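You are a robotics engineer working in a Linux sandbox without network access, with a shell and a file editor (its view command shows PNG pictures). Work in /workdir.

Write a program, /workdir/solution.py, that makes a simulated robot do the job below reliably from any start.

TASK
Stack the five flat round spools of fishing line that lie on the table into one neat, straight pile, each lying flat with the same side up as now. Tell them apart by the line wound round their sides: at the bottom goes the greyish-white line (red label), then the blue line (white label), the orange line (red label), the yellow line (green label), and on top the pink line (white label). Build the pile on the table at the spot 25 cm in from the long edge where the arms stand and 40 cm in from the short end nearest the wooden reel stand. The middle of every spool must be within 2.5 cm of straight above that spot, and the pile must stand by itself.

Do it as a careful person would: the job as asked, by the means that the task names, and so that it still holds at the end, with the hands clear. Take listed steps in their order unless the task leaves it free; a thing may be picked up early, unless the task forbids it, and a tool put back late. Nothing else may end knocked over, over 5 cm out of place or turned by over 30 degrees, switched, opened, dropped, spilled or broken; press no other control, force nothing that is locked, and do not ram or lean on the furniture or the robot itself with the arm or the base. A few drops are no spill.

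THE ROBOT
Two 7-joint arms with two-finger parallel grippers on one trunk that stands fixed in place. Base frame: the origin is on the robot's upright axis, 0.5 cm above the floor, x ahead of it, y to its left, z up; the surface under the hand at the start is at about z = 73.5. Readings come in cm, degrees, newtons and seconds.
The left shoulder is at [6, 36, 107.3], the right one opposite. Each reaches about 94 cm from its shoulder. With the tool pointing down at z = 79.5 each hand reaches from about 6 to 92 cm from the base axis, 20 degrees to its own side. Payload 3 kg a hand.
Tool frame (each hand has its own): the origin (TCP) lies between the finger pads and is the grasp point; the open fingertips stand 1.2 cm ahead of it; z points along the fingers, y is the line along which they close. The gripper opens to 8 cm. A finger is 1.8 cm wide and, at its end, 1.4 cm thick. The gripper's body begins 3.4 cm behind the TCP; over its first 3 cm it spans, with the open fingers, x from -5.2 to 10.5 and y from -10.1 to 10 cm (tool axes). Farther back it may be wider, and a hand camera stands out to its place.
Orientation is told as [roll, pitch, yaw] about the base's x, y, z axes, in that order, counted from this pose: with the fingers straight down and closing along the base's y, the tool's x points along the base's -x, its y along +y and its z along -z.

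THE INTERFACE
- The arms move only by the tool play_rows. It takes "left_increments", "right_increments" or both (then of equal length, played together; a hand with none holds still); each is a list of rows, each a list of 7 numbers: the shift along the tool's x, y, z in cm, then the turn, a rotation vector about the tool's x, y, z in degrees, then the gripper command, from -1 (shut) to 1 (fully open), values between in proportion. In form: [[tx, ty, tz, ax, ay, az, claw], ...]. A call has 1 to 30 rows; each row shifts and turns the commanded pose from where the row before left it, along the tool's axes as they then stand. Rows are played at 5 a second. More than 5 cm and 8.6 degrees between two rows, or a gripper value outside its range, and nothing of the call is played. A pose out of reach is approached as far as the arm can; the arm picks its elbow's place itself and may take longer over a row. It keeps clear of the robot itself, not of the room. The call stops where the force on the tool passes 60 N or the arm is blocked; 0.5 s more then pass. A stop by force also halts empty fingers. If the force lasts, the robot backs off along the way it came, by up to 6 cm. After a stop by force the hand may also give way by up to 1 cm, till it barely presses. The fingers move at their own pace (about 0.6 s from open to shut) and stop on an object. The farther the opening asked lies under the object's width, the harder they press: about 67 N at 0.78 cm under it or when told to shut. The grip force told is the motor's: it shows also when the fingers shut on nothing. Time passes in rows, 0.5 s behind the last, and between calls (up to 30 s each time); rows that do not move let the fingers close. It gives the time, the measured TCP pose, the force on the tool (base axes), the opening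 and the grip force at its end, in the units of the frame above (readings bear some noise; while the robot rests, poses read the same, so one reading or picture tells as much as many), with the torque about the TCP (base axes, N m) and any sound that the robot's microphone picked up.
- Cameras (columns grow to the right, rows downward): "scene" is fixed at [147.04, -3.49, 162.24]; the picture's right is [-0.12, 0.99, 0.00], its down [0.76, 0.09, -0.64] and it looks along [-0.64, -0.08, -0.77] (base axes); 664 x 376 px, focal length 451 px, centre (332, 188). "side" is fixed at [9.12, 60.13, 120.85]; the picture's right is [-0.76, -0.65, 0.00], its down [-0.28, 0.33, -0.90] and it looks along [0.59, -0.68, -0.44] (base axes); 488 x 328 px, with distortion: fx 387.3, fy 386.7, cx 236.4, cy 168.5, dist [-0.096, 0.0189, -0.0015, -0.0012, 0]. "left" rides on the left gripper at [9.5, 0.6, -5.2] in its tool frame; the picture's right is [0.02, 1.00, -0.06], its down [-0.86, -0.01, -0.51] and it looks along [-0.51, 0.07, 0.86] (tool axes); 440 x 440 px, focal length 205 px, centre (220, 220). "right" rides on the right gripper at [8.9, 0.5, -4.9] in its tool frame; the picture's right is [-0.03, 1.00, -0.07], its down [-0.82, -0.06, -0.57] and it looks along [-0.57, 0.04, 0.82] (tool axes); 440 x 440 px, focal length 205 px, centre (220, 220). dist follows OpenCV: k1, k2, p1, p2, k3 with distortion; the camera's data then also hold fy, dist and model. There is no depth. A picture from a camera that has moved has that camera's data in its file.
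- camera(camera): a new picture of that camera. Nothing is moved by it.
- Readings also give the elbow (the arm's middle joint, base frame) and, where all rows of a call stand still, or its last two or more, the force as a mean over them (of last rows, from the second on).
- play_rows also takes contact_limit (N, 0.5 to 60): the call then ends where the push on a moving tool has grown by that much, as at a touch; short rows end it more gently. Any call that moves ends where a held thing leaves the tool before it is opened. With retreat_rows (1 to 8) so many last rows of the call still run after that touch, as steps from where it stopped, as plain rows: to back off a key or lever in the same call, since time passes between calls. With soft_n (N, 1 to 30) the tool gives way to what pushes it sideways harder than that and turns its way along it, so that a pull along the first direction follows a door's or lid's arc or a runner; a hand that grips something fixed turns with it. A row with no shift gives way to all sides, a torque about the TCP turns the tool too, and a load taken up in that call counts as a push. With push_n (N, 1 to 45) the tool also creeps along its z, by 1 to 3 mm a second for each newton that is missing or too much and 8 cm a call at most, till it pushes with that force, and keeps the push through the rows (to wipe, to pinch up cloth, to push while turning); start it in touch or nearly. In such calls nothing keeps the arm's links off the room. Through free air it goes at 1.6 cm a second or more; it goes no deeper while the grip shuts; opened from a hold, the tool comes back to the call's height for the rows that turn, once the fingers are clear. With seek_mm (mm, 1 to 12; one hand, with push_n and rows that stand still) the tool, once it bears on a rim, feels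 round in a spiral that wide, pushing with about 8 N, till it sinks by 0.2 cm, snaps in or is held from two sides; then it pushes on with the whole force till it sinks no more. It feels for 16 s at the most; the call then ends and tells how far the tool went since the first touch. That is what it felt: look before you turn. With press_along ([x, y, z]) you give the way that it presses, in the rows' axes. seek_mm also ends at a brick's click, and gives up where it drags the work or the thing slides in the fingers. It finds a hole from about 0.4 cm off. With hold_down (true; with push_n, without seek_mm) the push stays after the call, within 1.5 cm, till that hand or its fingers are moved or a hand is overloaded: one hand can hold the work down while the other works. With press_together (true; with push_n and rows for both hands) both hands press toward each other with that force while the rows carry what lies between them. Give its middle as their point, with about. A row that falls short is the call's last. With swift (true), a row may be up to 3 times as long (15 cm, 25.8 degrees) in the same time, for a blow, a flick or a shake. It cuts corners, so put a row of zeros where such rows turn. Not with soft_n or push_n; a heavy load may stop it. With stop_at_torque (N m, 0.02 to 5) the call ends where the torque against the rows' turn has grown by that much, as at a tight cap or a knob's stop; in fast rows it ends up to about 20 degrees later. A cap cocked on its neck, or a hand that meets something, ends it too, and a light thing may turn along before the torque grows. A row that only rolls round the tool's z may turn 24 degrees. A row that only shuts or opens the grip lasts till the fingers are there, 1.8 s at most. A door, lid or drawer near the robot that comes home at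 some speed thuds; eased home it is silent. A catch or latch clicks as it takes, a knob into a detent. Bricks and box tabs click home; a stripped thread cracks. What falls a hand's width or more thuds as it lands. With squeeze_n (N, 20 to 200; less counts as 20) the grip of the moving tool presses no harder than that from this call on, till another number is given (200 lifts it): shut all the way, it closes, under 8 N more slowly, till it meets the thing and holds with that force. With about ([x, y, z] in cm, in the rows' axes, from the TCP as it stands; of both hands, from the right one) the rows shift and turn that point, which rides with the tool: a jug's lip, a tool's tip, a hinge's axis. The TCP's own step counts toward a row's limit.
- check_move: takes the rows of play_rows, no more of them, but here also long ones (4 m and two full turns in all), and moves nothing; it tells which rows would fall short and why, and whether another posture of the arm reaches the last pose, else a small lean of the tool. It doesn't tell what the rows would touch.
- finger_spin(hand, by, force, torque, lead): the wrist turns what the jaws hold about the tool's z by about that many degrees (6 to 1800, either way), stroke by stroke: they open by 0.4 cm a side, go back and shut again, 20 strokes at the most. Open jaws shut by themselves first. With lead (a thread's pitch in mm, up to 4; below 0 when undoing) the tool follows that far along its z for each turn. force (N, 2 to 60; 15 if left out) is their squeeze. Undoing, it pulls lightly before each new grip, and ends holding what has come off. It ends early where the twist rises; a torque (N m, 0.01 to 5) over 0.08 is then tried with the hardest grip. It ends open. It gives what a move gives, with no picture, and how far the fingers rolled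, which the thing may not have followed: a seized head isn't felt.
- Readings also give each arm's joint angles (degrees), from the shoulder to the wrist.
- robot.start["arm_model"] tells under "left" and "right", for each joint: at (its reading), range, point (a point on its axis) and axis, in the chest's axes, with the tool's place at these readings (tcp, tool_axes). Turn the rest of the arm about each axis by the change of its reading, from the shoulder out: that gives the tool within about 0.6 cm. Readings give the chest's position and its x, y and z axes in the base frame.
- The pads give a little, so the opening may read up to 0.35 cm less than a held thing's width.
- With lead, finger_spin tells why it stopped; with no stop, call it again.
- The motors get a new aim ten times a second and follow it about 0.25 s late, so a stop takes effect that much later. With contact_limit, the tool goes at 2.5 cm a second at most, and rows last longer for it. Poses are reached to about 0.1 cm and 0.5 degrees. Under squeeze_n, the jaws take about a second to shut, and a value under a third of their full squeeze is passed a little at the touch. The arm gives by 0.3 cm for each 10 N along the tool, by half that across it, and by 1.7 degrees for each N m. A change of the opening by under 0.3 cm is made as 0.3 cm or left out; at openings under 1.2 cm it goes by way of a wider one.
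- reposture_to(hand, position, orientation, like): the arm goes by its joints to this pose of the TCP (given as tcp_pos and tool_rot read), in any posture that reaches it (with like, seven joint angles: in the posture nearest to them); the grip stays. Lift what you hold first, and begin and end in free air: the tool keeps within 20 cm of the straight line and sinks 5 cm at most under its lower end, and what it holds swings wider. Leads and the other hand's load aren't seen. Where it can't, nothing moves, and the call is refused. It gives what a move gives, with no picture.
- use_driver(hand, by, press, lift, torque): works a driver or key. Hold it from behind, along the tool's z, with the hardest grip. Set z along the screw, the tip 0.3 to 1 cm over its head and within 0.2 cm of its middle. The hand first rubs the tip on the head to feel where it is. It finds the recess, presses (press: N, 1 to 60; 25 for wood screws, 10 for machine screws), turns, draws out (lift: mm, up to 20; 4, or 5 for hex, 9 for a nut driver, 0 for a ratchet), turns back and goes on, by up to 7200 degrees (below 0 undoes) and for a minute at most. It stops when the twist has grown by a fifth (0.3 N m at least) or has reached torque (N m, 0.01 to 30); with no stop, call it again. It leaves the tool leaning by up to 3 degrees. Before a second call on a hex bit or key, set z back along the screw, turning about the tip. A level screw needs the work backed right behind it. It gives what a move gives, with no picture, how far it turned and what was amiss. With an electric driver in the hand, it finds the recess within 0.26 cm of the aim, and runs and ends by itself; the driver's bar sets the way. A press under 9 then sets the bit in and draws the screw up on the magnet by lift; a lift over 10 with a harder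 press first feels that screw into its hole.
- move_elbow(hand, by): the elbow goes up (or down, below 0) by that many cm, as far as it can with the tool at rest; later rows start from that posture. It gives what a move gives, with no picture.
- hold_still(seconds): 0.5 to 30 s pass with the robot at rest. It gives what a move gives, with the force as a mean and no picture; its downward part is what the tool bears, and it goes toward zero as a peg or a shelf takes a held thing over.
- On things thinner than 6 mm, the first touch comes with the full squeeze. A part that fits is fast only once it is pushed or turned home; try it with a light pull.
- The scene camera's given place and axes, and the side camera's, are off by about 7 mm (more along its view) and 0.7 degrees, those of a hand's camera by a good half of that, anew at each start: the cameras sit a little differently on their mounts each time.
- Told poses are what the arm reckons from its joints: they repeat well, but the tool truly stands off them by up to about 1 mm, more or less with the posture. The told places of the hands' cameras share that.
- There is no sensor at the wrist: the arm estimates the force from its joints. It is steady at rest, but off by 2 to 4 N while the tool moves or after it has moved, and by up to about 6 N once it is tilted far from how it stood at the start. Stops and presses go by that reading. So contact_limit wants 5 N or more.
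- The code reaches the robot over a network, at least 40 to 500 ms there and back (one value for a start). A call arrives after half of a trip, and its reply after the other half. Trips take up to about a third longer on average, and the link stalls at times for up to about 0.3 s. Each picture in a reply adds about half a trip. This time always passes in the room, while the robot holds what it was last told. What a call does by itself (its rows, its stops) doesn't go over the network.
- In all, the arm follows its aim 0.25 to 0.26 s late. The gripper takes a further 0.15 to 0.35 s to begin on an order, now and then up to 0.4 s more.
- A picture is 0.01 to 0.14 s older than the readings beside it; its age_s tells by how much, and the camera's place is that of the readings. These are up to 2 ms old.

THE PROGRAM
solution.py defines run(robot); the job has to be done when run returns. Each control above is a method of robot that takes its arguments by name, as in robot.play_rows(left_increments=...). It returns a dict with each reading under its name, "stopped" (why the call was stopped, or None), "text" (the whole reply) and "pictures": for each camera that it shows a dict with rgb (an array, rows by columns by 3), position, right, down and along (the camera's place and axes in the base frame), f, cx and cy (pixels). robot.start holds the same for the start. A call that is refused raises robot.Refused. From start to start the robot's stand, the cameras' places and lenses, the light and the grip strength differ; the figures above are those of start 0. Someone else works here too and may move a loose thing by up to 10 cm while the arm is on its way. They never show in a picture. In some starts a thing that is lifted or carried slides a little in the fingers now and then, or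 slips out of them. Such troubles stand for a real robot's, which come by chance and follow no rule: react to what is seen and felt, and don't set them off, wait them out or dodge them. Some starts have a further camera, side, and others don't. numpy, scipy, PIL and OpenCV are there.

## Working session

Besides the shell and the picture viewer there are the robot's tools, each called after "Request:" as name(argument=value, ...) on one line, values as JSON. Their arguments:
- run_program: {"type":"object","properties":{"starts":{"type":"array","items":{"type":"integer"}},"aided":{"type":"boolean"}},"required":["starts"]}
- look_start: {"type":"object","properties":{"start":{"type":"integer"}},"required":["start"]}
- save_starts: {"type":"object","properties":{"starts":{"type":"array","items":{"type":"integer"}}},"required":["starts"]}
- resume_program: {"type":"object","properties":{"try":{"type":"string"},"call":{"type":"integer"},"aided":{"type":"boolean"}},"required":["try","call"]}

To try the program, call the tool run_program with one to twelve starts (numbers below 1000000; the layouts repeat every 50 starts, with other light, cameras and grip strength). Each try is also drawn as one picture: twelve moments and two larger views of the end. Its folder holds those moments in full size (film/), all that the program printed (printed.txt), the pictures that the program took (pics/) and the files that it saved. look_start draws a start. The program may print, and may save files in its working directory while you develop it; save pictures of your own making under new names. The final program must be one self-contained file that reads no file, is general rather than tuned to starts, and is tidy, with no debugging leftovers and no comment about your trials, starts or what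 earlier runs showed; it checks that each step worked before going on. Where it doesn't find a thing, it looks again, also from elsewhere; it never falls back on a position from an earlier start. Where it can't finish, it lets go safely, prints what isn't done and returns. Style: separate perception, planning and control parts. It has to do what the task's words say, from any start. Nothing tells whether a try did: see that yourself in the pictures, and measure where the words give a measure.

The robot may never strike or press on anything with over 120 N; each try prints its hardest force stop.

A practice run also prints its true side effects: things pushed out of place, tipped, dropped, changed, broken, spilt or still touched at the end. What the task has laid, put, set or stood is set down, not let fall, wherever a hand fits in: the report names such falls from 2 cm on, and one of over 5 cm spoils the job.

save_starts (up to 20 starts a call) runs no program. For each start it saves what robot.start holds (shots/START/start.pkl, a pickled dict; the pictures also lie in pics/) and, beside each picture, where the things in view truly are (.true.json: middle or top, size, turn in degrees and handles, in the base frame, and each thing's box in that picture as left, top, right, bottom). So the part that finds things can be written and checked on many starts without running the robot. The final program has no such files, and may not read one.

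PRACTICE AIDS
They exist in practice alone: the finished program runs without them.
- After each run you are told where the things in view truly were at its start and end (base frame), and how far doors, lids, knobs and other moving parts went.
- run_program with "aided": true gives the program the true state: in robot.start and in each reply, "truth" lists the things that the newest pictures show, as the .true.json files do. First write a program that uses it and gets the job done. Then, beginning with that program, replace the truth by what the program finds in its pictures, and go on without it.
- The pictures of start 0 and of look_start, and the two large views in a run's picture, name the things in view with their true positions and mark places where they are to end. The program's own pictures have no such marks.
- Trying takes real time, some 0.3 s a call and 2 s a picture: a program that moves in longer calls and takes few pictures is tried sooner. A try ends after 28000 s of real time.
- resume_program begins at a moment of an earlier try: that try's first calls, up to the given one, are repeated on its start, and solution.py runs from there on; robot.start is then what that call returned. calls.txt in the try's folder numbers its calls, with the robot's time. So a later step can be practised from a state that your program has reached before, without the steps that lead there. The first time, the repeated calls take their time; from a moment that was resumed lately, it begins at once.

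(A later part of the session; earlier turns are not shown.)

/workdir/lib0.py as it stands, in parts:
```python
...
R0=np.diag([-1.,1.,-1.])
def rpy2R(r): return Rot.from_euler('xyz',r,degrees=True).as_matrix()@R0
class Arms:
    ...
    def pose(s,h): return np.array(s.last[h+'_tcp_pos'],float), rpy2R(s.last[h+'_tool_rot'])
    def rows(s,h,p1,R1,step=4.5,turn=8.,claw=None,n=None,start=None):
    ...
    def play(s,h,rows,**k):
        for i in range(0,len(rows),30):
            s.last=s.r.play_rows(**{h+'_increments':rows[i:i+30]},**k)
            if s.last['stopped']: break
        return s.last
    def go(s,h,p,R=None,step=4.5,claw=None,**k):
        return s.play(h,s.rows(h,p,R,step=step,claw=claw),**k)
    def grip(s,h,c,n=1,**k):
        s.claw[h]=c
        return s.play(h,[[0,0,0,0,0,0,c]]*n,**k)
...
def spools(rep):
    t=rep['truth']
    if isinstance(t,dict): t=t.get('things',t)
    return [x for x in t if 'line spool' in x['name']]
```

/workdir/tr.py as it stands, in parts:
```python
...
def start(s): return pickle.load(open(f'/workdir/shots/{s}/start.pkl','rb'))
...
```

Request:
run_program(starts=[8], aided=true)

```text
start 8: the program ran to its end; ended at 96 s after 66 calls; force stops 0; side effects: none; picture: runs/009_start8/film.png
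truly, at the start (base frame, cm): mono line spool middle [57.3, 18.7, 75.2], turned -91.0 degrees; right table end top [79.8, 3.4, 74.0], turned -83.0 degrees; mono line spool middle [56.7, 32.8, 75.2], turned -86.0 degrees; mono line spool middle [68.1, 23.8, 75.2], turned -83.0 degrees; braid line spool middle [58.7, -15.7, 75.2], turned -103.0 degrees; mono line spool middle [72.6, -13.7, 75.2], turned -80.0 degrees; lid middle [67.5, 44.3, 88.9], turned -78.0 degrees; tackle box latch middle [81.8, -16.0, 77.0], turned to -0.0 degrees (shut 0.0, open 80.0); penetrating oil can middle [67.5, 44.3, 81.9], turned -78.0 degrees; small sinker middle [84.0, -7.8, 75.0], turned 13.0 degrees; big sinker middle [80.1, 4.1, 74.9], turned -86.0 degrees; small sinker middle [87.5, -7.4, 75.0], turned 7.0 degrees; big sinker middle [78.6, 7.9, 74.9], turned -80.0 degrees; tackle box lid middle [90.4, -14.8, 78.2], turned to -0.0 degrees (shut 0.0, open 115.0); fishing float middle [86.9, -24.9, 75.9], turned -83.0 degrees; tackle box middle [90.5, -14.9, 75.9], turned -83.0 degrees
truly, at the end (base frame, cm): mono line spool middle [57.3, 18.7, 75.2], turned -91.0 degrees; right table end top [79.8, 3.4, 74.0], turned -83.0 degrees; mono line spool middle [56.7, 32.8, 75.2], turned -86.0 degrees; mono line spool middle [68.1, 23.8, 75.2], turned -83.0 degrees; braid line spool middle [58.2, -15.7, 75.2], turned -102.0 degrees; mono line spool middle [72.7, -13.7, 75.2], turned -80.0 degrees; big sinker middle [78.6, 7.9, 74.9], turned -80.0 degrees; big sinker middle [80.1, 4.1, 74.9], turned -86.0 degrees; small sinker middle [84.0, -7.8, 75.0], turned 13.0 degrees; tackle box latch middle [81.8, -16.0, 77.0], turned to -0.0 degrees (shut 0.0, open 80.0); fishing float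 middle [86.9, -24.9, 75.9], turned -83.0 degrees; small sinker middle [87.5, -7.4, 75.0], turned 7.0 degrees; small sinker middle [91.1, -7.0, 75.0], turned 13.0 degrees; fishing float middle [91.2, -22.1, 75.9], turned -83.0 degrees; fishing float middle [93.0, 1.8, 75.5], turned -116.0 degrees; tackle box lid middle [90.4, -14.8, 78.2], turned to -0.0 degrees (shut 0.0, open 115.0)
truly, parts that move: tackle box latch turns from 0 (shut) to 80 (open) degrees: -0 at the start, -0 to -0 on the way, -0 at the end; tackle box lid turns from 0 (shut) to 115 (open) degrees: -0 at the start, -0 to -0 on the way, -0 at the end
```

```bash
cd /workdir; for d in $(ls -d runs/* | tail -1); do echo $d; cat $d/log.txt | cut -c1-420; ls $d/pics/*.png; done
```

```text
runs/009_start8
a45
  pressed [0.4, 10.1, 3.2] [0.2, -9.9, -0.1] [0.1 0.  0. ]
  lifted [2.1, 16.0, 0.9] [1.0, -15.3, -1.1] [0.1 0.  3.8] 0
    short [array([-0.3, -1. ,  0.2]), array([-0. ,  0.9,  0.1])] None []
a90
  pressed [-0.2, 5.1, 2.3] [-1.0, -4.8, 0.4] [0. 0. 0.]
  lifted [0.4, 7.5, -1.4] [-2.4, -7.1, -1.9] [0.  0.  3.9] 0
VV-12
  pressed [-1.6, 3.0, 1.5] [1.6, -2.9, 1.0] [0. 0. 0.]
  lifted [-1.0, 6.3, 1.2] [1.2, -8.3, 0.0] [0. 0. 4.] 1
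VV-20
  pressed [-2.4, 2.3, 1.3] [2.0, -4.0, -0.3] [ 0.1 -0.1  0. ]
  lifted [-4.2, 6.5, 0.3] [1.6, -6.1, -0.5] [ 0.  -0.1  4. ] 1
VV-28
  pressed [-4.6, 1.7, -0.5] [0.5, -3.6, 0.3] [0. 0. 0.]
  lifted [-3.6, 5.7, 1.0] [1.4, -7.0, -1.1] [0. 0. 4.] 1
runs/009_start8/pics/000_left.png
runs/009_start8/pics/000_right.png
runs/009_start8/pics/000_scene.png
runs/009_start8/pics/000_side.png
runs/009_start8/pics/010_scene.png
runs/009_start8/pics/011_side.png
runs/009_start8/pics/026_scene.png
runs/009_start8/pics/027_side.png
runs/009_start8/pics/042_scene.png
runs/009_start8/pics/043_side.png
runs/009_start8/pics/058_scene.png
runs/009_start8/pics/059_side.png
runs/009_start8/pics/074_scene.png
runs/009_start8/pics/075_side.png
```

```bash
cd /workdir; cp solution.py exp_biman.py
python3 - <<'E'
from PIL import Image
d='/workdir/runs/009_start8/pics/'
W=Image.new('RGB',(1800,1100))
for i,n in enumerate((10,42,58)):
    W.paste(Image.open(d+f'{n:03d}_scene.png').crop((170,0,390,200)).resize((600,545),Image.LANCZOS),(600*i,0))
    W.paste(Image.open(d+f'{n+1:03d}_side.png').resize((600,403),Image.LANCZOS),(600*i,550))
W.crop((0,0,1800,955)).save('/workdir/pics/a.png')
E
```

```text
(no output)
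```

View /workdir/pics/a.png

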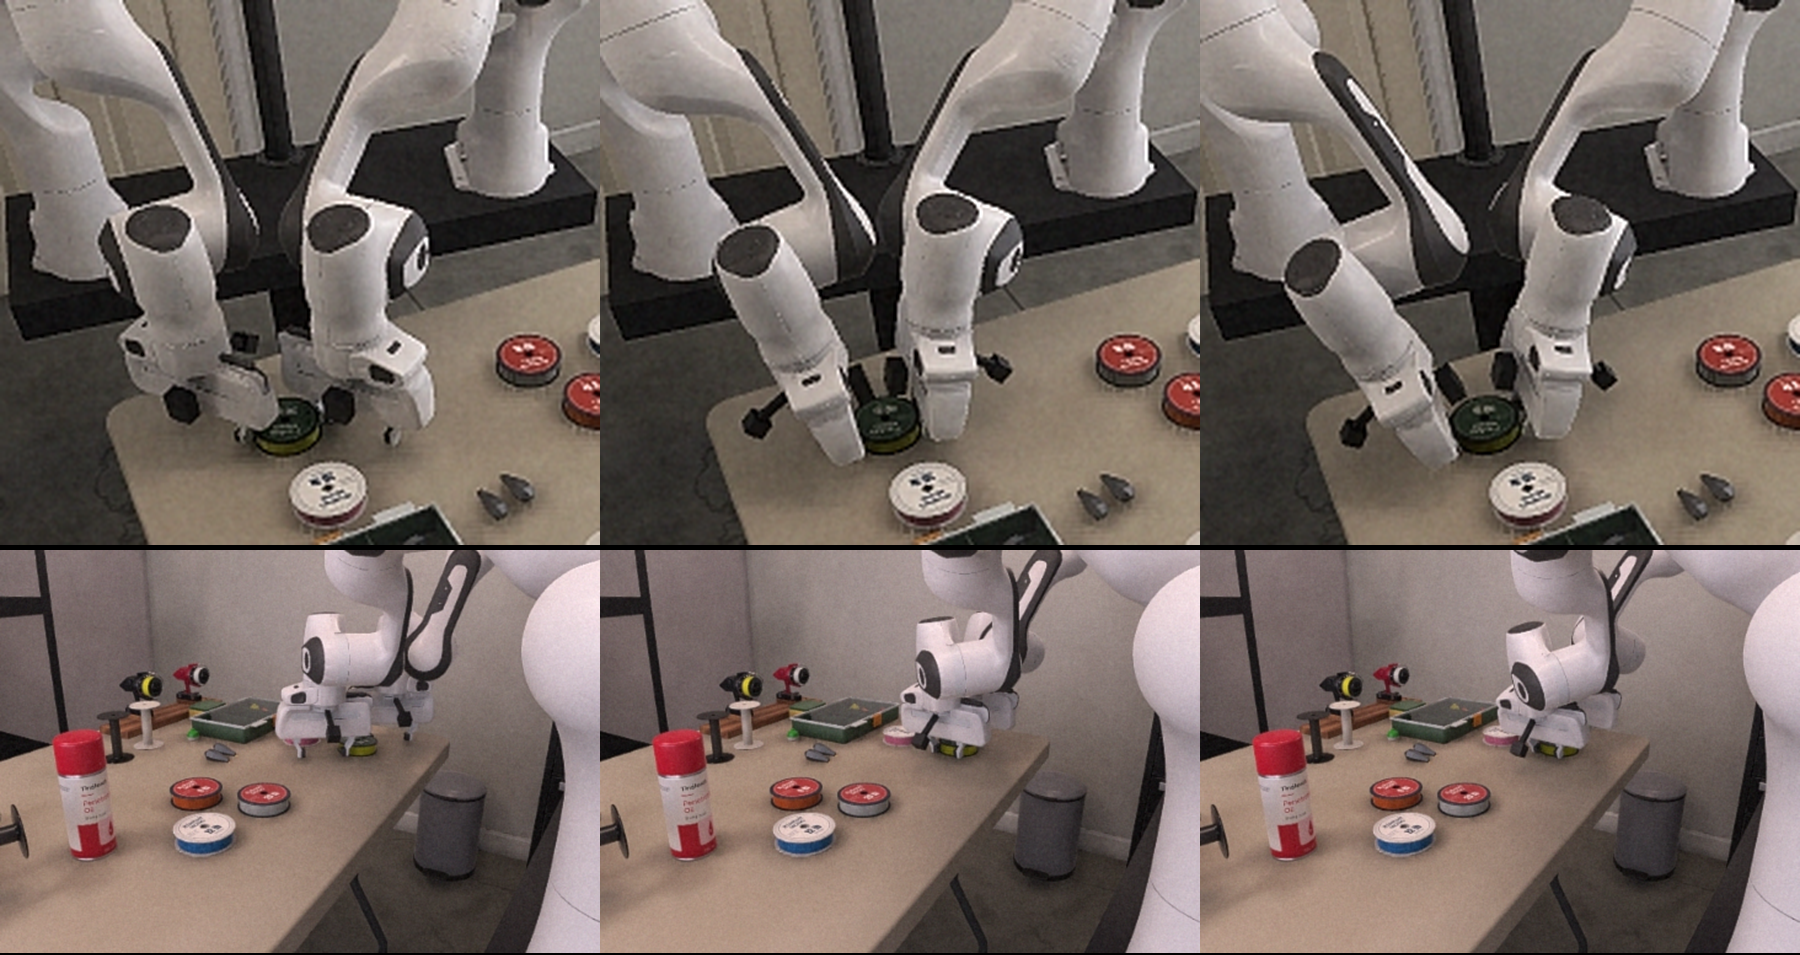

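```bash
cd /workdir; cat lib0.py > solution.py; cat >> solution.py <<'E'
def run(robot):
    A=Arms(robot)
    log=open('log.txt','w')
    def P(*a): print(*a,file=log); log.flush()
    sp=[np.array(s['centre']) for s in spools(robot.start)]
    zt=sp[0][2]-1.2
    tb=[t for t in robot.start['truth'] if t['name']=='right table end'][0]
    a=np.radians(tb['yaw']+90); ex=np.array([np.cos(a),np.sin(a)]); ey2=np.array([-ex[1],ex[0]])
    spots=[np.array(tb['top'][:2])-28*ex+2*ey2,np.array(tb['top'][:2])-28*ex-10*ey2]
    def tr():
        g=[s for s in spools(A.last) if 'braid' in s['name'] and s['size'][2]<3][0]
        return np.array(g['centre']),g['tilt'],g['yaw']
    def both(pl,Rl,pr,Rr,step=4.5,claw=None,start=(None,None),**k):
        n=max(len(A.rows('left',pl,Rl,step=step)),len(A.rows('right',pr,Rr,step=step)))
        L=A.rows('left',pl,Rl,n=n,claw=claw,start=start[0]);Rw=A.rows('right',pr,Rr,n=n,claw=claw,start=start[1])
        for i in range(0,n,30):
            A.last=robot.play_rows(left_increments=L[i:i+30],right_increments=Rw[i:i+30],**k)
        if A.last['stopped']: P('    ',A.last['stopped'])
    p=-16; Rl=rpy2R([0,p,-90]);Rr=rpy2R([0,p,90]); off=np.array([0,4.03+0.9*np.cos(np.radians(p))-1.2*np.sin(np.radians(p)),0]); ey=np.array([0,1.,0])
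    cmd=[None,None]
    def at(c,gap,z,keep=False,**k):
        c=np.array([c[0],c[1],zt+z]); pl,pr=c+off+gap*ey,c-off-gap*ey
        both(pl,Rl,pr,Rr,claw=0,start=tuple(cmd) if keep else (None,None),**k); cmd[:]=(pl,Rl),(pr,Rr)
    def st(c,z): return (A.last['left_force'][1],A.last['right_force'][1],np.round(tr()[0]-[c[0],c[1],zt+z-0.5],1).tolist(),tr()[1])
    l=A.pose('left')[0]; r=A.pose('right')[0]
    both([l[0],l[1],108],R0,[r[0],r[1],108],R0)
    for i in range(6):
        c=tr()[0]
        if i==0: at(c,5,28)
        at(c,1.5,8); c=tr()[0]; at(c,1.2,5); c=tr()[0]; at(c,1.2,4.5); at(c,1.2,1.7,step=1.5,keep=True); at(c,-0.6,1.7,step=0.3,keep=True); s0=st(c,1.7)
        at(c,-0.6,11,step=1.5,keep=True); s1=st(c,11); g=spots[i%2]; at(g,-0.6,11,step=1.5,keep=True); s2=st(g,11)
        at(g,-0.6,1.8,step=1.5,keep=True); P('two',s0[:2],s1,s2,st(g,1.8)[2:]); at(g,1.2,1.8,keep=True); at(g,1.2,8)
    at(g,8,28); both([45,30,108],R0,[50,-15,108],R0,claw=1)
    h='right'
    for i in range(8):
        c,t,y=tr()
        if t>5: P('tilted',t); break
        yaw=(y+15)%30-15; R=rpy2R([0,0,yaw]); u=-R[:2,0]
        A.go(h,[*(c[:2]-4.6*u),zt+6],R,claw=1); c=tr()[0];A.go(h,[*(c[:2]-4.6*u),zt+5],R)
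        A.go(h,[*(c[:2]-4.6*u),zt+1.6],R,step=1.5); A.go(h,[*(c[:2]-2.5*u),zt+1.6],R,step=0.5)
        A.grip(h,0.7,n=1,squeeze_n=30); o=A.last[h+'_opening'],A.last[h+'_grip_force']; out=[]; t0=A.last['t']
        g=spots[i%2]
        for q in ([*(c[:2]-2.5*u),zt+11],[*(g-2.7*u),zt+11],[*(g-2.7*u),zt+1.7]):
            if A.last[h+'_grip_force']<5: break
            A.go(h,q,R,step=1.5); out.append((A.last[h+'_opening'],(A.last['stopped'] or '')[:60]))
        p=A.pose(h)[0]; A.grip(h,1); A.go(h,p-[*(2*u),0],R); A.go(h,p-[*(2*u),-5],R)
        P('one',o,out,'z',round(p[2]-zt,1),np.round(tr()[0]-p,1),tr()[1])
E
```

```text
(no output)
```

Request:
run_program(starts=[1,5,7,12,13,14], aided=true)

```text
start 1: the program ran to its end; ended at 202 s after 149 calls; force stops 0; side effects: none; picture: runs/010_start1/film.png
truly, at the start (base frame, cm): mono line spool middle [55.4, 17.7, 74.7], turned -76.0 degrees; right table end top [76.4, -0.4, 73.5], turned -91.0 degrees; mono line spool middle [55.7, 30.3, 74.7], turned -109.0 degrees; mono line spool middle [69.9, 21.3, 74.7], turned -98.0 degrees; braid line spool middle [51.3, -15.7, 74.7], turned -83.0 degrees; mono line spool middle [67.1, -15.2, 74.7], turned -72.0 degrees; lid middle [80.1, 36.4, 88.1], turned -178.0 degrees; penetrating oil can middle [80.1, 36.4, 81.2], turned -178.0 degrees; take-up spool middle [69.8, 56.9, 81.9], turned -21.0 degrees; tackle box latch middle [75.6, -19.9, 76.5], turned to -0.0 degrees (shut 0.0, open 80.0); line guide middle [78.7, 60.1, 83.6], slid to 0.0 (shut -5.0, open 3.6); fishing float middle [79.6, -29.6, 75.4], turned -91.0 degrees; tackle box lid middle [84.5, -19.8, 77.7], turned to -0.0 degrees (shut 0.0, open 115.0); small sinker middle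 [78.9, -12.0, 74.5], turned 6.0 degrees; fishing float middle [84.3, -27.3, 75.4], turned -91.0 degrees; small sinker middle [82.5, -12.0, 74.5], turned 0.0 degrees
truly, at the end (base frame, cm): mono line spool middle [55.4, 17.7, 74.7], turned -76.0 degrees; right table end top [76.4, -0.4, 73.5], turned -91.0 degrees; mono line spool middle [55.7, 30.3, 74.7], turned -109.0 degrees; mono line spool middle [69.9, 21.3, 74.7], turned -98.0 degrees; braid line spool middle [48.3, -9.9, 74.7], turned -77.0 degrees; mono line spool middle [67.1, -15.2, 74.7], turned -72.0 degrees; tackle box latch middle [75.6, -19.9, 76.5], turned to -0.0 degrees (shut 0.0, open 80.0); small sinker middle [78.9, -12.0, 74.5], turned 6.0 degrees; big sinker middle [76.7, 0.2, 74.3], turned -94.0 degrees; big sinker middle [75.7, 4.1, 74.3], turned -88.0 degrees; small sinker middle [82.5, -12.0, 74.5], turned 0.0 degrees; lid middle [80.1, 36.4, 88.1], turned -178.0 degrees; fishing float middle [79.6, -29.6, 75.4], turned -91.0 degrees; tackle box lid middle [84.5, -19.8, 77.7], turned to -0.0 degrees (shut 0.0, open 115.0); tackle box middle [84.6, -20.0, 75.4], turned -91.0 degrees; small sinker middle [86.2, -12.1, 74.5], turned 7.0 degrees
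truly, parts that move: tackle box latch turns from 0 (shut) to 80 (open) degrees: -0 at the start, -0 to -0 on the way, -0 at the end; line guide slides from -50 (shut) to 36 (open) mm: 0 at the start, 0 to 0 on the way, 0 at the end; tackle box lid turns from 0 (shut) to 115 (open) degrees: -0 at the start, -0 to -0 on the way, -0 at the end

start 5: the program ran to its end; ended at 230 s after 148 calls; force stops 0; side effects: none; picture: runs/010_start5/film.png
truly, at the start (base frame, cm): mono line spool middle [65.9, 9.6, 75.5], turned -80.0 degrees; right table end top [84.3, -10.0, 74.3], turned -92.0 degrees; mono line spool middle [64.6, 21.2, 75.5], turned -92.0 degrees; mono line spool middle [76.3, 11.6, 75.5], turned -91.0 degrees; braid line spool middle [58.9, -24.7, 75.5], turned -105.0 degrees; mono line spool middle [72.9, -26.6, 75.5], turned -99.0 degrees; tackle box latch middle [81.2, -31.9, 77.3], turned to -0.0 degrees (shut 0.0, open 80.0); small sinker middle [83.5, -24.1, 75.4], turned 12.0 degrees; small sinker middle [87.0, -23.7, 75.4], turned 6.0 degrees; tackle box lid middle [89.7, -31.0, 78.4], turned to -0.0 degrees (shut 0.0, open 115.0); big sinker middle [84.7, -9.4, 75.1], turned -94.0 degrees; small sinker middle [90.6, -23.5, 75.4], turned 12.0 degrees; big sinker middle [83.8, -5.5, 75.1], turned -89.0 degrees; fishing float middle [86.0, -40.8, 76.2], turned -85.0 degrees; tackle box middle [89.8, -31.1, 76.2], turned -85.0 degrees; fishing float middle [90.2, -38.2, 76.2], turned -85.0 degrees
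truly, at the end (base frame, cm): mono line spool middle [65.9, 9.6, 75.5], turned -80.0 degrees; right table end top [84.3, -10.0, 74.3], turned -92.0 degrees; mono line spool middle [64.6, 21.2, 75.5], turned -92.0 degrees; mono line spool middle [76.3, 11.6, 75.5], turned -91.0 degrees; braid line spool middle [56.1, -19.0, 75.5], turned -100.0 degrees; mono line spool middle [72.9, -26.6, 75.5], turned -99.0 degrees; small sinker middle [83.5, -24.1, 75.4], turned 12.0 degrees; tackle box latch middle [81.2, -31.9, 77.3], turned to -0.0 degrees (shut 0.0, open 80.0); big sinker middle [84.7, -9.4, 75.1], turned -94.0 degrees; big sinker middle [83.8, -5.5, 75.1], turned -89.0 degrees; small sinker middle [87.0, -23.7, 75.4], turned 6.0 degrees; small sinker middle [90.6, -23.5, 75.4], turned 12.0 degrees; tackle box lid middle [89.7, -31.0, 78.4], turned to -0.0 degrees (shut 0.0, open 115.0); tackle box middle [89.8, -31.1, 76.2], turned -85.0 degrees; fishing float middle [86.0, -40.8, 76.2], turned -85.0 degrees; small sinker middle [94.0, -23.1, 75.4], turned -1.0 degrees
truly, parts that move: tackle box latch turns from 0 (shut) to 80 (open) degrees: -0 at the start, -0 to -0 on the way, -0 at the end; tackle box lid turns from 0 (shut) to 115 (open) degrees: -0 at the start, -0 to -0 on the way, -0 at the end

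start 7: the program ran to its end; ended at 255 s after 147 calls; force stops 1, the hardest at 69 N; side effects: none; picture: runs/010_start7/film.png
truly, at the start (base frame, cm): mono line spool middle [58.7, 14.1, 75.7], turned -93.0 degrees; right table end top [81.1, -0.8, 74.5], turned -85.0 degrees; mono line spool middle [58.0, 29.5, 75.7], turned -70.0 degrees; mono line spool middle [72.0, 20.3, 75.7], turned -95.0 degrees; braid line spool middle [58.4, -20.3, 75.7], turned -83.0 degrees; mono line spool middle [73.9, -17.3, 75.7], turned -98.0 degrees; tackle box latch middle [82.8, -20.2, 77.4], turned to -0.0 degrees (shut 0.0, open 80.0); small sinker middle [85.1, -12.4, 75.5], turned 12.0 degrees; big sinker middle [81.5, -0.1, 75.3], turned -85.0 degrees; big sinker middle [80.0, 3.8, 75.3], turned -80.0 degrees; small sinker middle [88.5, -12.0, 75.5], turned 6.0 degrees; fishing float middle [87.6, -29.0, 76.4], turned -85.0 degrees; tackle box lid middle [91.3, -19.2, 78.5], turned to -0.0 degrees (shut 0.0, open 115.0)
truly, at the end (base frame, cm): mono line spool middle [58.7, 14.1, 75.7], turned -93.0 degrees; right table end top [81.1, -0.8, 74.5], turned -85.0 degrees; mono line spool middle [58.0, 29.5, 75.7], turned -70.0 degrees; mono line spool middle [72.0, 20.3, 75.7], turned -95.0 degrees; braid line spool middle [54.2, -13.3, 75.7], turned -84.0 degrees; mono line spool middle [73.9, -17.3, 75.7], turned -98.0 degrees; tackle box latch middle [82.8, -20.2, 77.4], turned to -0.0 degrees (shut 0.0, open 80.0); small sinker middle [85.1, -12.4, 75.5], turned 12.0 degrees; big sinker middle [81.5, -0.1, 75.3], turned -85.0 degrees; big sinker middle [80.0, 3.8, 75.3], turned -80.0 degrees; small sinker middle [88.5, -12.0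, 75.5], turned 6.0 degrees; fishing float middle [87.6, -29.0, 76.4], turned -85.0 degrees; tackle box lid middle [91.3, -19.2, 78.5], turned to -0.0 degrees (shut 0.0, open 115.0); tackle box middle [91.4, -19.4, 76.3], turned -85.0 degrees; small sinker middle [92.1, -11.8, 75.5], turned 12.0 degrees; take-up spool middle [68.6, 55.5, 82.9], turned -15.0 degrees
truly, parts that move: tackle box latch turns from 0 (shut) to 80 (open) degrees: -0 at the start, -0 to -0 on the way, -0 at the end; tackle box lid turns from 0 (shut) to 115 (open) degrees: -0 at the start, -0 to -0 on the way, -0 at the end

start 12: the program ran to its end; ended at 260 s after 150 calls; force stops 0; side effects: none; picture: runs/010_start12/film.png
truly, at the start (base frame, cm): mono line spool middle [54.4, 20.1, 75.2], turned -67.0 degrees; right table end top [75.5, 5.4, 74.0], turned -83.0 degrees; mono line spool middle [51.2, 33.1, 75.2], turned -95.0 degrees; mono line spool middle [65.8, 26.0, 75.2], turned -78.0 degrees; braid line spool middle [53.1, -13.2, 75.2], turned -79.0 degrees; mono line spool middle [66.7, -11.1, 75.2], turned -83.0 degrees; lid middle [39.1, 47.5, 95.0], turned 19.0 degrees; water bottle middle [39.1, 47.5, 84.7], turned 19.0 degrees; tackle box latch middle [75.4, -12.8, 77.1], turned to -0.0 degrees (shut 0.0, open 80.0); lid middle [69.0, 47.1, 89.3], turned 83.0 degrees; tackle box lid middle [84.2, -13.8, 78.2], turned to -0.0 degrees (shut 0.0, open 115.0); fishing float middle [78.3, -22.9, 75.9], turned -97.0 degrees; small sinker middle [79.5, -5.4, 75.1], turned -1.0 degrees; penetrating oil can middle [69.0, 47.1, 82.1], turned 83.0 degrees; fishing float middle [83.1, -21.2, 75.9], turned -97.0 degrees; tackle box middle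 [84.2, -14.0, 76.0], turned -97.0 degrees
truly, at the end (base frame, cm): mono line spool middle [54.4, 20.1, 75.2], turned -67.0 degrees; right table end top [75.5, 5.4, 74.0], turned -83.0 degrees; mono line spool middle [51.2, 33.1, 75.2], turned -95.0 degrees; mono line spool middle [65.8, 26.0, 75.2], turned -78.0 degrees; braid line spool middle [49.0, -8.0, 75.2], turned -75.0 degrees; mono line spool middle [66.7, -11.1, 75.2], turned -83.0 degrees; lid middle [39.1, 47.5, 95.0], turned 19.0 degrees; water bottle middle [39.1, 47.5, 84.7], turned 19.0 degrees; tackle box latch middle [75.4, -12.8, 77.1], turned to -0.0 degrees (shut 0.0, open 80.0); lid middle [69.0, 47.1, 89.3], turned 83.0 degrees; big sinker middle [75.8, 6.0, 74.9], turned -85.0 degrees; big sinker middle [74.3, 9.8, 74.9], turned -80.0 degrees; small sinker middle [79.5, -5.4, 75.1], turned -1.0 degrees; fishing float middle [78.3, -22.9, 75.9], turned -97.0 degrees; small sinker middle [83.1, -5.8, 75.1], turned -7.0 degrees; penetrating oil can middle [69.0, 47.1, 82.1], turned 83.0 degrees
truly, parts that move: tackle box latch turns from 0 (shut) to 80 (open) degrees: -0 at the start, -0 to -0 on the way, -0 at the end; tackle box lid turns from 0 (shut) to 115 (open) degrees: -0 at the start, -0 to -0 on the way, -0 at the end

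start 13: the program ran to its end; ended at 222 s after 152 calls; force stops 0; side effects: none; picture: runs/010_start13/film.png
truly, at the start (base frame, cm): mono line spool middle [63.7, 5.8, 75.6], turned -90.0 degrees; right table end top [81.3, -13.9, 74.4], turned -95.0 degrees; mono line spool middle [63.6, 19.5, 75.6], turned -105.0 degrees; mono line spool middle [74.4, 9.4, 75.6], turned -92.0 degrees; braid line spool middle [54.8, -28.4, 75.6], turned -106.0 degrees; mono line spool middle [68.8, -28.2, 75.6], turned -79.0 degrees; lid middle [53.8, 33.6, 95.4], turned -154.0 degrees; water bottle middle [53.8, 33.6, 85.0], turned -154.0 degrees; lid middle [87.7, 30.4, 89.5], turned -116.0 degrees; take-up spool middle [79.6, 43.7, 82.8], turned -26.0 degrees; penetrating oil can middle [87.7, 30.4, 82.4], turned -116.0 degrees; line guide middle [88.7, 46.1, 84.5], slid to 0.0 (shut -5.0, open 3.6); tackle box latch middle [77.8, -35.2, 77.3], turned to -0.0 degrees (shut 0.0, open 80.0); small sinker middle [81.3, -27.8, 75.4], turned 3.0 degrees; shoe lock screw middle [96.4, 37.1, 78.1], turned to 0.0 degrees (shut 0.0, open 180.0); counter wheel middle [99.0, 38.1, 82.2], turned to -0.0 degrees (shut 0.0, open 360.0)
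truly, at the end (base frame, cm): mono line spool middle [63.7, 5.8, 75.6], turned -90.0 degrees; right table end top [81.3, -13.9, 74.4], turned -95.0 degrees; mono line spool middle [63.6, 19.5, 75.6], turned -105.0 degrees; mono line spool middle [74.4, 9.4, 75.6], turned -92.0 degrees; braid line spool middle [52.6, -21.4, 75.6], turned -103.0 degrees; mono line spool middle [68.8, -28.2, 75.6], turned -79.0 degrees; lid middle [53.8, 33.6, 95.4], turned -154.0 degrees; water bottle middle [53.8, 33.6, 85.0], turned -154.0 degrees; tackle box latch middle [77.8, -35.2, 77.3], turned to -0.0 degrees (shut 0.0, open 80.0); small sinker middle [81.3, -27.8, 75.4], turned 3.0 degrees; big sinker middle [81.8, -13.3, 75.2], turned -96.0 degrees; big sinker middle [81.1, -9.3, 75.2], turned -91.0 degrees; small sinker middle [84.7, -28.0, 75.4], turned -3.0 degrees; small sinker middle [88.3, -28.3, 75.4], turned 3.0 degrees; tackle box lid middle [86.3, -35.6, 78.4], turned to -0.0 degrees (shut 0.0, open 115.0); fishing float middle [81.1, -44.7, 76.3], turned -94.0 degrees
truly, parts that move: line guide slides from -50 (shut) to 36 (open) mm: 0 at the start, 0 to 0 on the way, 0 at the end; tackle box latch turns from 0 (shut) to 80 (open) degrees: -0 at the start, -0 to -0 on the way, -0 at the end; shoe lock screw turns from 0 (shut) to 180 (open) degrees: 0 at the start, 0 to 0 on the way, 0 at the end; counter wheel turns from 0 (shut) to 360 (open) degrees: -0 at the start, -0 to -0 on the way, -0 at the end; spool axle turns from 0 (shut) to 360 (open) degrees: 0 at the start, 0 to 0 on the way, 0 at the end; tackle box lid turns from 0 (shut) to 115 (open) degrees: -0 at the start, -0 to -0 on the way, -0 at the end

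start 14: the program ran to its end; ended at 232 s after 151 calls; force stops 0; side effects: none; picture: runs/010_start14/film.png
truly, at the start (base frame, cm): mono line spool middle [57.0, 17.3, 75.1], turned -95.0 degrees; right table end top [76.0, -0.6, 73.9], turned -89.0 degrees; mono line spool middle [54.6, 30.0, 75.1], turned -93.0 degrees; mono line spool middle [66.6, 22.3, 75.1], turned -97.0 degrees; braid line spool middle [51.7, -18.1, 75.1], turned -94.0 degrees; mono line spool middle [66.5, -17.8, 75.1], turned -79.0 degrees; lid middle [49.1, 46.9, 89.3], turned 52.0 degrees; penetrating oil can middle [49.1, 46.9, 82.0], turned 52.0 degrees; tackle box latch middle [75.8, -23.2, 77.0], turned to -0.0 degrees (shut 0.0, open 80.0); small sinker middle [78.6, -15.0, 74.9], turned 9.0 degrees; lid middle [83.4, 11.2, 94.9], turned -32.0 degrees; tackle box lid middle [84.9, -22.5, 78.2], turned to -0.0 degrees (shut 0.0, open 115.0); small sinker middle [82.2, -14.7, 74.9], turned 3.0 degrees; big sinker middle [76.3, 0.0, 74.7], turned -91.0 degrees; small sinker middle [86.1, -14.5, 74.9], turned 10.0 degrees; tackle box middle [85.0, -22.7, 75.8], turned -87.0 degrees
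truly, at the end (base frame, cm): mono line spool middle [57.0, 17.3, 75.1], turned -95.0 degrees; right table end top [76.0, -0.6, 73.9], turned -89.0 degrees; mono line spool middle [54.6, 30.0, 75.1], turned -93.0 degrees; mono line spool middle [66.6, 22.3, 75.1], turned -97.0 degrees; braid line spool middle [48.4, -11.1, 75.1], turned -96.0 degrees; mono line spool middle [66.5, -17.8, 75.1], turned -79.0 degrees; lid middle [49.1, 46.9, 89.3], turned 52.0 degrees; penetrating oil can middle [49.1, 46.9, 82.0], turned 52.0 degrees; tackle box latch middle [75.8, -23.2, 77.0], turned to -0.0 degrees (shut 0.0, open 80.0); small sinker middle [78.6, -15.0, 74.9], turned 9.0 degrees; big sinker middle [76.3, 0.0, 74.7], turned -91.0 degrees; big sinker middle [75.2, 3.9, 74.7], turned -85.0 degrees; small sinker middle [82.2, -14.7, 74.9], turned 3.0 degrees; small sinker middle [86.1, -14.5, 74.9], turned 10.0 degrees; take-up spool middle [67.3, 56.4, 82.3], turned -19.0 degrees; tackle box lid middle [84.9, -22.5, 78.2], turned to -0.0 degrees (shut 0.0, open 115.0)
truly, parts that move: tackle box latch turns from 0 (shut) to 80 (open) degrees: -0 at the start, -0 to -0 on the way, -0 at the end; tackle box lid turns from 0 (shut) to 115 (open) degrees: -0 at the start, -0 to -0 on the way, -0 at the end
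```

```bash
cd /workdir; cp solution.py exp_cmp.py; for d in runs/010_*; do echo $d; cat $d/log.txt | sed "s/, ''//g" | cut -c1-200; done
```

```text
runs/010_start1
two (11.5, -9.0) (12.8, -11.2, [0.0, 0.0, -0.1], 1) (13.2, -12.2, [0.1, 0.0, -0.1], 2) ([0.1, 0.0, 0.0], 2)
two (10.9, -9.3) (11.2, -11.5, [0.1, 0.0, -0.1], 1) (13.4, -11.3, [0.2, 0.0, 0.0], 1) ([0.1, 0.0, -0.1], 1)
two (12.0, -9.6) (14.5, -12.0, [0.0, 0.0, -0.1], 0) (13.1, -11.4, [-0.0, -0.1, -0.1], 2) ([0.1, -0.1, 0.0], 2)
two (10.7, -8.5) (9.2, -7.3, [0.1, -0.1, -0.1], 1) (11.2, -8.4, [0.1, 0.1, -0.1], 0) ([-0.0, 0.0, 0.0], 0)
two (10.5, -9.0) (9.3, -9.4, [0.0, 0.0, -0.1], 0) (11.1, -10.0, [0.1, 0.0, -0.1], 2) ([0.2, 0.0, -0.1], 1)
two (12.3, -10.3) (13.7, -11.5, [0.1, -0.1, 0.0], 1) (13.9, -11.6, [0.1, 0.0, -0.1], 1) ([0.1, 0.0, 0.0], 1)
one (7.92, 33.3) [(7.92), (7.92), (7.92)] z 1.7 [ 2.8  0.5 -0.5] 0
one (7.92, 33.4) [(7.92), (7.92), (7.92)] z 1.7 [ 2.8  0.5 -0.5] 0
one (7.92, 32.9) [(7.92), (7.92), (7.92)] z 1.8 [ 2.8  0.6 -0.6] 0
one (7.92, 33.0) [(7.92), (7.92), (7.92)] z 1.7 [ 2.8  0.5 -0.5] 0
one (7.92, 32.7) [(7.92), (6.79, 'stopped in row 9 (right hand): the held thing left the tool;')] z 11.0 [ 2.9  0.7 -9.8] 0
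one (7.92, 32.5) [(6.79, 'stopped in row 6 (right hand): the held thing left the tool;')] z 8.4 [ 3.   0.6 -7.2] 0
one (7.95, 32.9) [(7.95), (7.95), (7.95)] z 1.7 [ 2.8  0.6 -0.5] 0
one (7.92, 32.5) [(7.92), (7.92), (7.92)] z 1.7 [ 2.8  0.6 -0.5] 0
runs/010_start12
two (10.7, -11.8) (10.9, -8.7, [0.1, 0.0, 0.0], 1) (12.1, -13.6, [0.0, -0.1, -0.1], 0) ([0.1, 0.0, 0.0], 0)
two (11.0, -11.0) (10.3, -10.2, [0.1, 0.0, -0.1], 0) (13.8, -11.7, [0.1, 0.0, 0.0], 2) ([0.1, -0.1, 0.0], 1)
two (10.5, -10.6) (12.0, -11.0, [0.0, 0.1, 0.0], 0) (9.5, -9.6, [-0.1, 0.0, 0.0], 1) ([-0.1, 0.0, 0.0], 1)
two (12.5, -13.1) (11.3, -10.3, [0.1, 0.0, 0.0], 0) (13.4, -11.4, [0.1, 0.0, -0.1], 1) ([0.1, 0.0, 0.0], 1)
two (10.7, -9.0) (11.4, -11.2, [0.1, 0.0, 0.0], 0) (9.2, -10.8, [0.0, 0.0, 0.0], 2) ([0.0, 0.0, 0.0], 1)
two (11.8, -12.5) (10.2, -9.6, [0.1, 0.0, -0.1], 1) (12.8, -9.8, [0.1, -0.1, 0.0], 0) ([0.1, -0.1, 0.0], 0)
one (7.94, 24.2) [(7.94), (7.94), (7.94)] z 1.7 [ 2.7  0.7 -0.5] 0
one (7.93, 26.0) [(7.93), (7.93), (7.93)] z 1.7 [ 2.7 -0.7 -0.5] 0
one (7.94, 26.0) [(6.8, 'stopped in row 6 (right hand): the held thing left the tool;')] z 8.7 [ 2.9 -0.6 -7.5] 0
one (7.96, 24.6) [(7.96), (7.96), (7.96)] z 1.7 [ 2.7 -0.7 -0.5] 0
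one (7.94, 26.1) [(7.94), (7.94), (7.94)] z 1.7 [ 2.7 -0.7 -0.5] 0
one (7.9, 26.0) [(7.9), (7.9), (7.9)] z 1.7 [ 2.7 -0.7 -0.5] 0
one (7.93, 26.5) [(7.93), (7.93), (7.93)] z 1.7 [ 2.7 -0.8 -0.5] 0
one (7.93, 26.2) [(7.93), (7.93), (7.93)] z 1.8 [ 2.7 -0.7 -0.6] 0
runs/010_start13
two (8.1, -8.8) (9.6, -9.1, [0.1, 0.2, -0.1], 2) (8.9, -9.7, [0.1, 0.1, -0.1], 0) ([0.1, 0.2, 0.0], 0)
two (5.8, -8.0) (10.3, -9.3, [0.1, 0.0, -0.1], 0) (9.4, -8.1, [0.1, 0.0, -0.1], 1) ([0.1, 0.0, 0.0], 1)
two (7.2, -8.5) (9.7, -9.1, [0.2, 0.1, -0.1], 1) (8.7, -9.9, [0.1, -0.0, -0.1], 0) ([0.1, -0.0, -0.1], 0)
two (8.9, -10.4) (10.4, -10.7, [0.0, 0.0, -0.1], 1) (10.1, -9.4, [-0.0, 0.0, -0.1], 3) ([-0.0, 0.0, 0.0], 2)
two (10.1, -9.9) (10.3, -11.1, [0.1, 0.0, 0.0], 1) (9.8, -10.8, [0.1, -0.0, 0.0], 1) ([0.1, -0.0, 0.0], 1)
two (10.5, -9.6) (10.6, -9.4, [0.1, 0.0, -0.1], 0) (11.8, -9.9, [0.1, 0.0, 0.0], 2) ([0.1, 0.0, 0.0], 2)
one (7.92, 26.8) [(7.92), (7.92), (7.92)] z 1.7 [ 2.6 -0.6 -0.5] 0
one (7.92, 26.0) [(7.92), (7.92), (7.92)] z 1.6 [ 2.8 -0.6 -0.4] 0
one (7.92, 26.2) [(7.92), (7.92), (7.92)] z 1.7 [ 2.8 -0.6 -0.5] 0
one (7.85, 28.7) [(7.85), (7.85), (7.85)] z 1.7 [ 2.8 -0.5 -0.5] 0
one (7.92, 25.8) [(7.92), (7.92), (7.92)] z 1.7 [ 2.7 -0.5 -0.5] 0
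one (7.94, 26.1) [(7.94), (7.94), (7.94)] z 1.7 [ 2.7 -0.6 -0.5] 0
one (7.92, 26.4) [(7.92), (7.92), (7.92)] z 1.7 [ 2.7 -0.6 -0.5] 0
one (7.94, 26.1) [(7.94), (7.94), (7.94)] z 1.7 [ 2.7 -0.6 -0.5] 0
runs/010_start14
two (10.8, -11.2) (10.9, -10.8, [0.1, 0.0, -0.1], 1) (9.7, -13.3, [0.0, 0.1, -0.1], 2) ([0.0, 0.1, 0.0], 1)
two (9.1, -9.9) (12.6, -12.4, [0.1, 0.0, -0.1], 1) (13.3, -11.3, [0.0, 0.1, 0.0], 1) ([0.0, -0.0, 0.0], 1)
two (11.2, -12.0) (12.3, -12.8, [0.1, 0.0, -0.1], 1) (11.7, -13.9, [0.1, -0.1, -0.1], 0) ([0.1, -0.0, 0.0], 1)
two (12.9, -10.3) (13.0, -13.2, [0.0, 0.0, -0.1], 1) (14.0, -13.2, [0.0, -0.0, -0.1], 2) ([0.0, -0.0, 0.0], 1)
two (11.4, -10.4) (14.0, -13.0, [0.1, 0.0, -0.1], 2) (10.3, -13.8, [0.1, -0.1, -0.1], 1) ([0.1, -0.0, 0.0], 1)
two (9.0, -12.8) (11.9, -12.0, [0.1, 0.0, -0.1], 0) (13.2, -11.1, [0.1, -0.0, -0.1], 1) ([0.0, -0.0, -0.1], 1)
one (7.94, 24.6) [(7.94), (7.94), (7.73)] z 1.8 [ 3.2 -0.3 -0.6] 0
one (7.94, 24.1) [(7.94), (7.94), (7.94)] z 1.7 [ 2.7 -0.2 -0.5] 0
one (7.94, 24.2) [(7.94), (7.94), (7.94)] z 1.8 [ 2.7 -0.3 -0.6] 0
one (7.94, 24.1) [(7.94), (7.94), (7.94)] z 1.7 [ 2.8 -0.2 -0.5] 0
one (7.94, 24.4) [(7.94), (7.94), (7.94)] z 1.7 [ 2.8 -0.2 -0.5] 0
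one (7.94, 25.2) [(7.94), (7.94), (7.94)] z 1.7 [ 2.5 -0.2 -0.5] 0
one (7.94, 23.9) [(7.94), (6.79, 'stopped in row 9 (right hand): the held thing left the tool;')] z 11.1 [ 5.7 -1.9 -9.9] 0
one (7.94, 24.3) [(7.88), (7.88), (7.88)] z 1.9 [ 2.9 -0.3 -0.7] 0
runs/010_start5
two (10.7, -8.4) (12.4, -10.1, [0.1, -0.1, 0.0], 1) (11.7, -11.4, [0.1, -0.1, 0.0], 1) ([0.1, 0.0, 0.1], 1)
two (12.9, -10.3) (9.0, -8.3, [0.1, 0.0, 0.0], 0) (12.5, -8.6, [0.0, 0.0, 0.1], 2) ([0.0, 0.0, 0.1], 2)
two (9.2, -8.7) (10.9, -8.4, [0.1, 0.0, -0.1], 1) (8.2, -10.6, [0.0, -0.1, 0.0], 0) ([-0.1, -0.1, 0.1], 0)
two (9.5, -7.2) (9.6, -7.2, [0.1, 0.0, 0.0], 1) (11.1, -7.3, [0.0, 0.1, 0.0], 2) ([0.0, 0.0, 0.1], 2)
two (11.3, -10.8) (10.5, -8.4, [0.1, 0.1, -0.1], 1) (9.9, -10.3, [0.1, 0.0, 0.0], 1) ([0.1, 0.0, 0.0], 1)
two (10.6, -8.8) (12.0, -10.4, [0.0, 0.0, 0.0], 1) (12.6, -9.0, [0.0, 0.0, 0.0], 1) ([0.0, 0.0, 0.1], 1)
one (7.92, 27.8) [(7.92), (7.92), (7.92)] z 1.8 [ 2.7 -0.6 -0.6] 0
one (7.96, 28.3) [(7.96), (7.96), (7.96)] z 1.7 [ 2.8 -0.6 -0.5] 0
one (7.88, 28.3) [(7.88), (7.88), (7.88)] z 1.7 [ 2.8 -0.6 -0.5] 0
one (7.88, 28.4) [(6.8, 'stopped in row 7 (right hand): the held thing left the tool;')] z 11.0 [ 3.1 -0.7 -9.8] 0
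one (7.92, 28.0) [(6.8, 'stopped in row 5 (right hand): the held thing left the tool;')] z 7.8 [ 3.  -0.7 -6.6] 0
one (7.96, 28.2) [(7.96), (7.96), (7.96)] z 1.6 [ 2.7 -0.5 -0.4] 0
one (7.92, 27.5) [(7.92), (7.92), (7.92)] z 1.7 [ 2.7 -0.5 -0.5] 0
one (7.92, 27.9) [(7.92), (7.92), (7.92)] z 1.7 [ 2.7 -0.4 -0.5] 0
runs/010_start7
two (12.9, -12.3) (10.4, -10.4, [0.1, -0.1, -0.1], 0) (11.1, -13.2, [0.2, -0.2, -0.1], 1) ([0.2, -0.2, -0.1], 1)
two (9.5, -11.3) (11.4, -12.1, [0.2, -0.1, -0.1], 0) (10.4, -10.0, [0.1, 0.0, -0.1], 1) ([0.0, -0.1, 0.0], 1)
two (10.5, -11.4) (12.1, -12.3, [0.0, 0.0, -0.1], 1) (10.9, -12.9, [-0.0, -0.1, -0.1], 1) ([0.1, -0.1, 0.0], 1)
two (11.7, -11.6) (9.7, -10.9, [0.0, -0.1, -0.1], 1) (8.3, -10.5, [0.0, 0.0, -0.1], 1) ([0.0, 0.0, 0.0], 1)
two (10.0, -11.6) (10.9, -11.7, [0.0, -0.1, -0.1], 0) (9.8, -13.5, [-0.0, -0.1, -0.2], 1) ([-0.0, -0.1, 0.0], 1)
two (9.8, -10.8) (10.8, -12.6, [0.0, 0.0, -0.2], 1) (10.4, -10.9, [-0.1, 0.0, -0.1], 1) ([0.0, 0.0, 0.0], 1)
one (7.94, 25.0) [(7.94), (7.94), (7.92)] z 1.7 [ 2.7  0.4 -0.5] 0
one (7.95, 25.3) [(7.95), (7.95), (7.95)] z 1.7 [ 2.9  0.2 -0.5] 0
one (7.92, 24.0) [(7.92), (7.92), (6.97, 'stopped in row 5 (right hand): the held thing left the tool;')] z 4.5 [ 3.1  0.4 -3.3] 0
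one (7.92, 24.8) [(7.92), (7.92), (7.92)] z 1.7 [ 2.8  0.1 -0.5] 0
one (7.94, 24.7) [(7.94), (7.34)] z 11.0 [ 3.3  0.1 -9.8] 0
one (6.85, 0.4) [] z 3.5 [ 1.  -1.3 -2.3] 0
one (7.92, 24.7) [(7.92), (6.8, 'stopped in row 7 (right hand): the held thing left the tool;')] z 11.0 [ 1.6 -1.2 -9.8] 0
one (7.94, 24.8) [(7.94), (7.94), (7.94)] z 1.7 [ 2.8  0.3 -0.5] 0
```

```bash
cd /workdir
cat lib0.py > solution.py; cat >> solution.py <<'E'
def run(robot):
    A=Arms(robot)
    log=open('log.txt','w')
    def P(*a): print(*a,file=log); log.flush()
    sp=[np.array(s['centre']) for s in spools(robot.start)]
    zt=sp[0][2]-1.2
    def tr(k):
        g=min(spools(A.last),key=lambda s:np.linalg.norm(np.array(s['centre'])-sp[k])); sp[k]=np.array(g['centre'])
        return sp[k].copy()
    def both(pl,Rl,pr,Rr,step=4.5,claw=None,check=False):
        n=max(len(A.rows('left',pl,Rl,step=step)),len(A.rows('right',pr,Rr,step=step)))
        L=A.rows('left',pl,Rl,n=n,claw=claw);Rw=A.rows('right',pr,Rr,n=n,claw=claw)
        if check:
            r=robot.check_move(left_increments=L,right_increments=Rw); P('   check',{k:v for k,v in r.items() if k not in('truth','pictures')})
        for i in range(0,n,30):
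            A.last=robot.play_rows(left_increments=L[i:i+30],right_increments=Rw[i:i+30])
        return np.round([np.linalg.norm(A.pose('left')[0]-pl),np.linalg.norm(A.pose('right')[0]-pr)],1),A.last['stopped']
    h='right'
    for k,d,depth in [(3,[0,10,0],0.15),(4,[-10,0,0],0.4)]:
        for z in (10,5,4.5): c=tr(k); A.go(h,[c[0]-0.5,c[1],zt+z],R0,claw=0)
        c=tr(k); q=np.array([c[0]-0.5,c[1],zt+3.6-depth]); A.go(h,q,R0,step=0.3); f0=A.last[h+'_force']
        A.play(h,A.rows(h,q+d,R0,step=1,start=(q,R0))); P('drag',k,depth,f0,A.last[h+'_force'],np.round(tr(k)-c,1))
        A.go(h,q+d+[0,0,6],R0)
    if abs(zt-74.0)<0.05 and sp[0][1]<15:
        both([50,20,108],R0,[50,-20,108],R0)
        for c in ([55,-5],):
          for p,ang in [(-16,0),(-16,15),(-16,30),(-16,45),(-16,60),(-16,0),(-12,0),(-12,20),(-9,0)]:
            Rl=rpy2R([0,p,-90+ang]);Rr=rpy2R([0,p,90+ang]); off=(3.5+0.9*np.cos(np.radians(p))-1.2*np.sin(np.radians(p)))*np.array([-np.sin(np.radians(ang)),np.cos(np.radians(ang)),0])
            cc=np.array([*c,zt+8]); e=both(cc+off,Rl,cc-off,Rr,claw=0,step=3,check=(ang in(15,60) or p==-9))
            P(c,p,ang,e,A.last['left_force'],A.last['left_elbow'],A.last['right_elbow'])
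E
```

```text
(no output)
```

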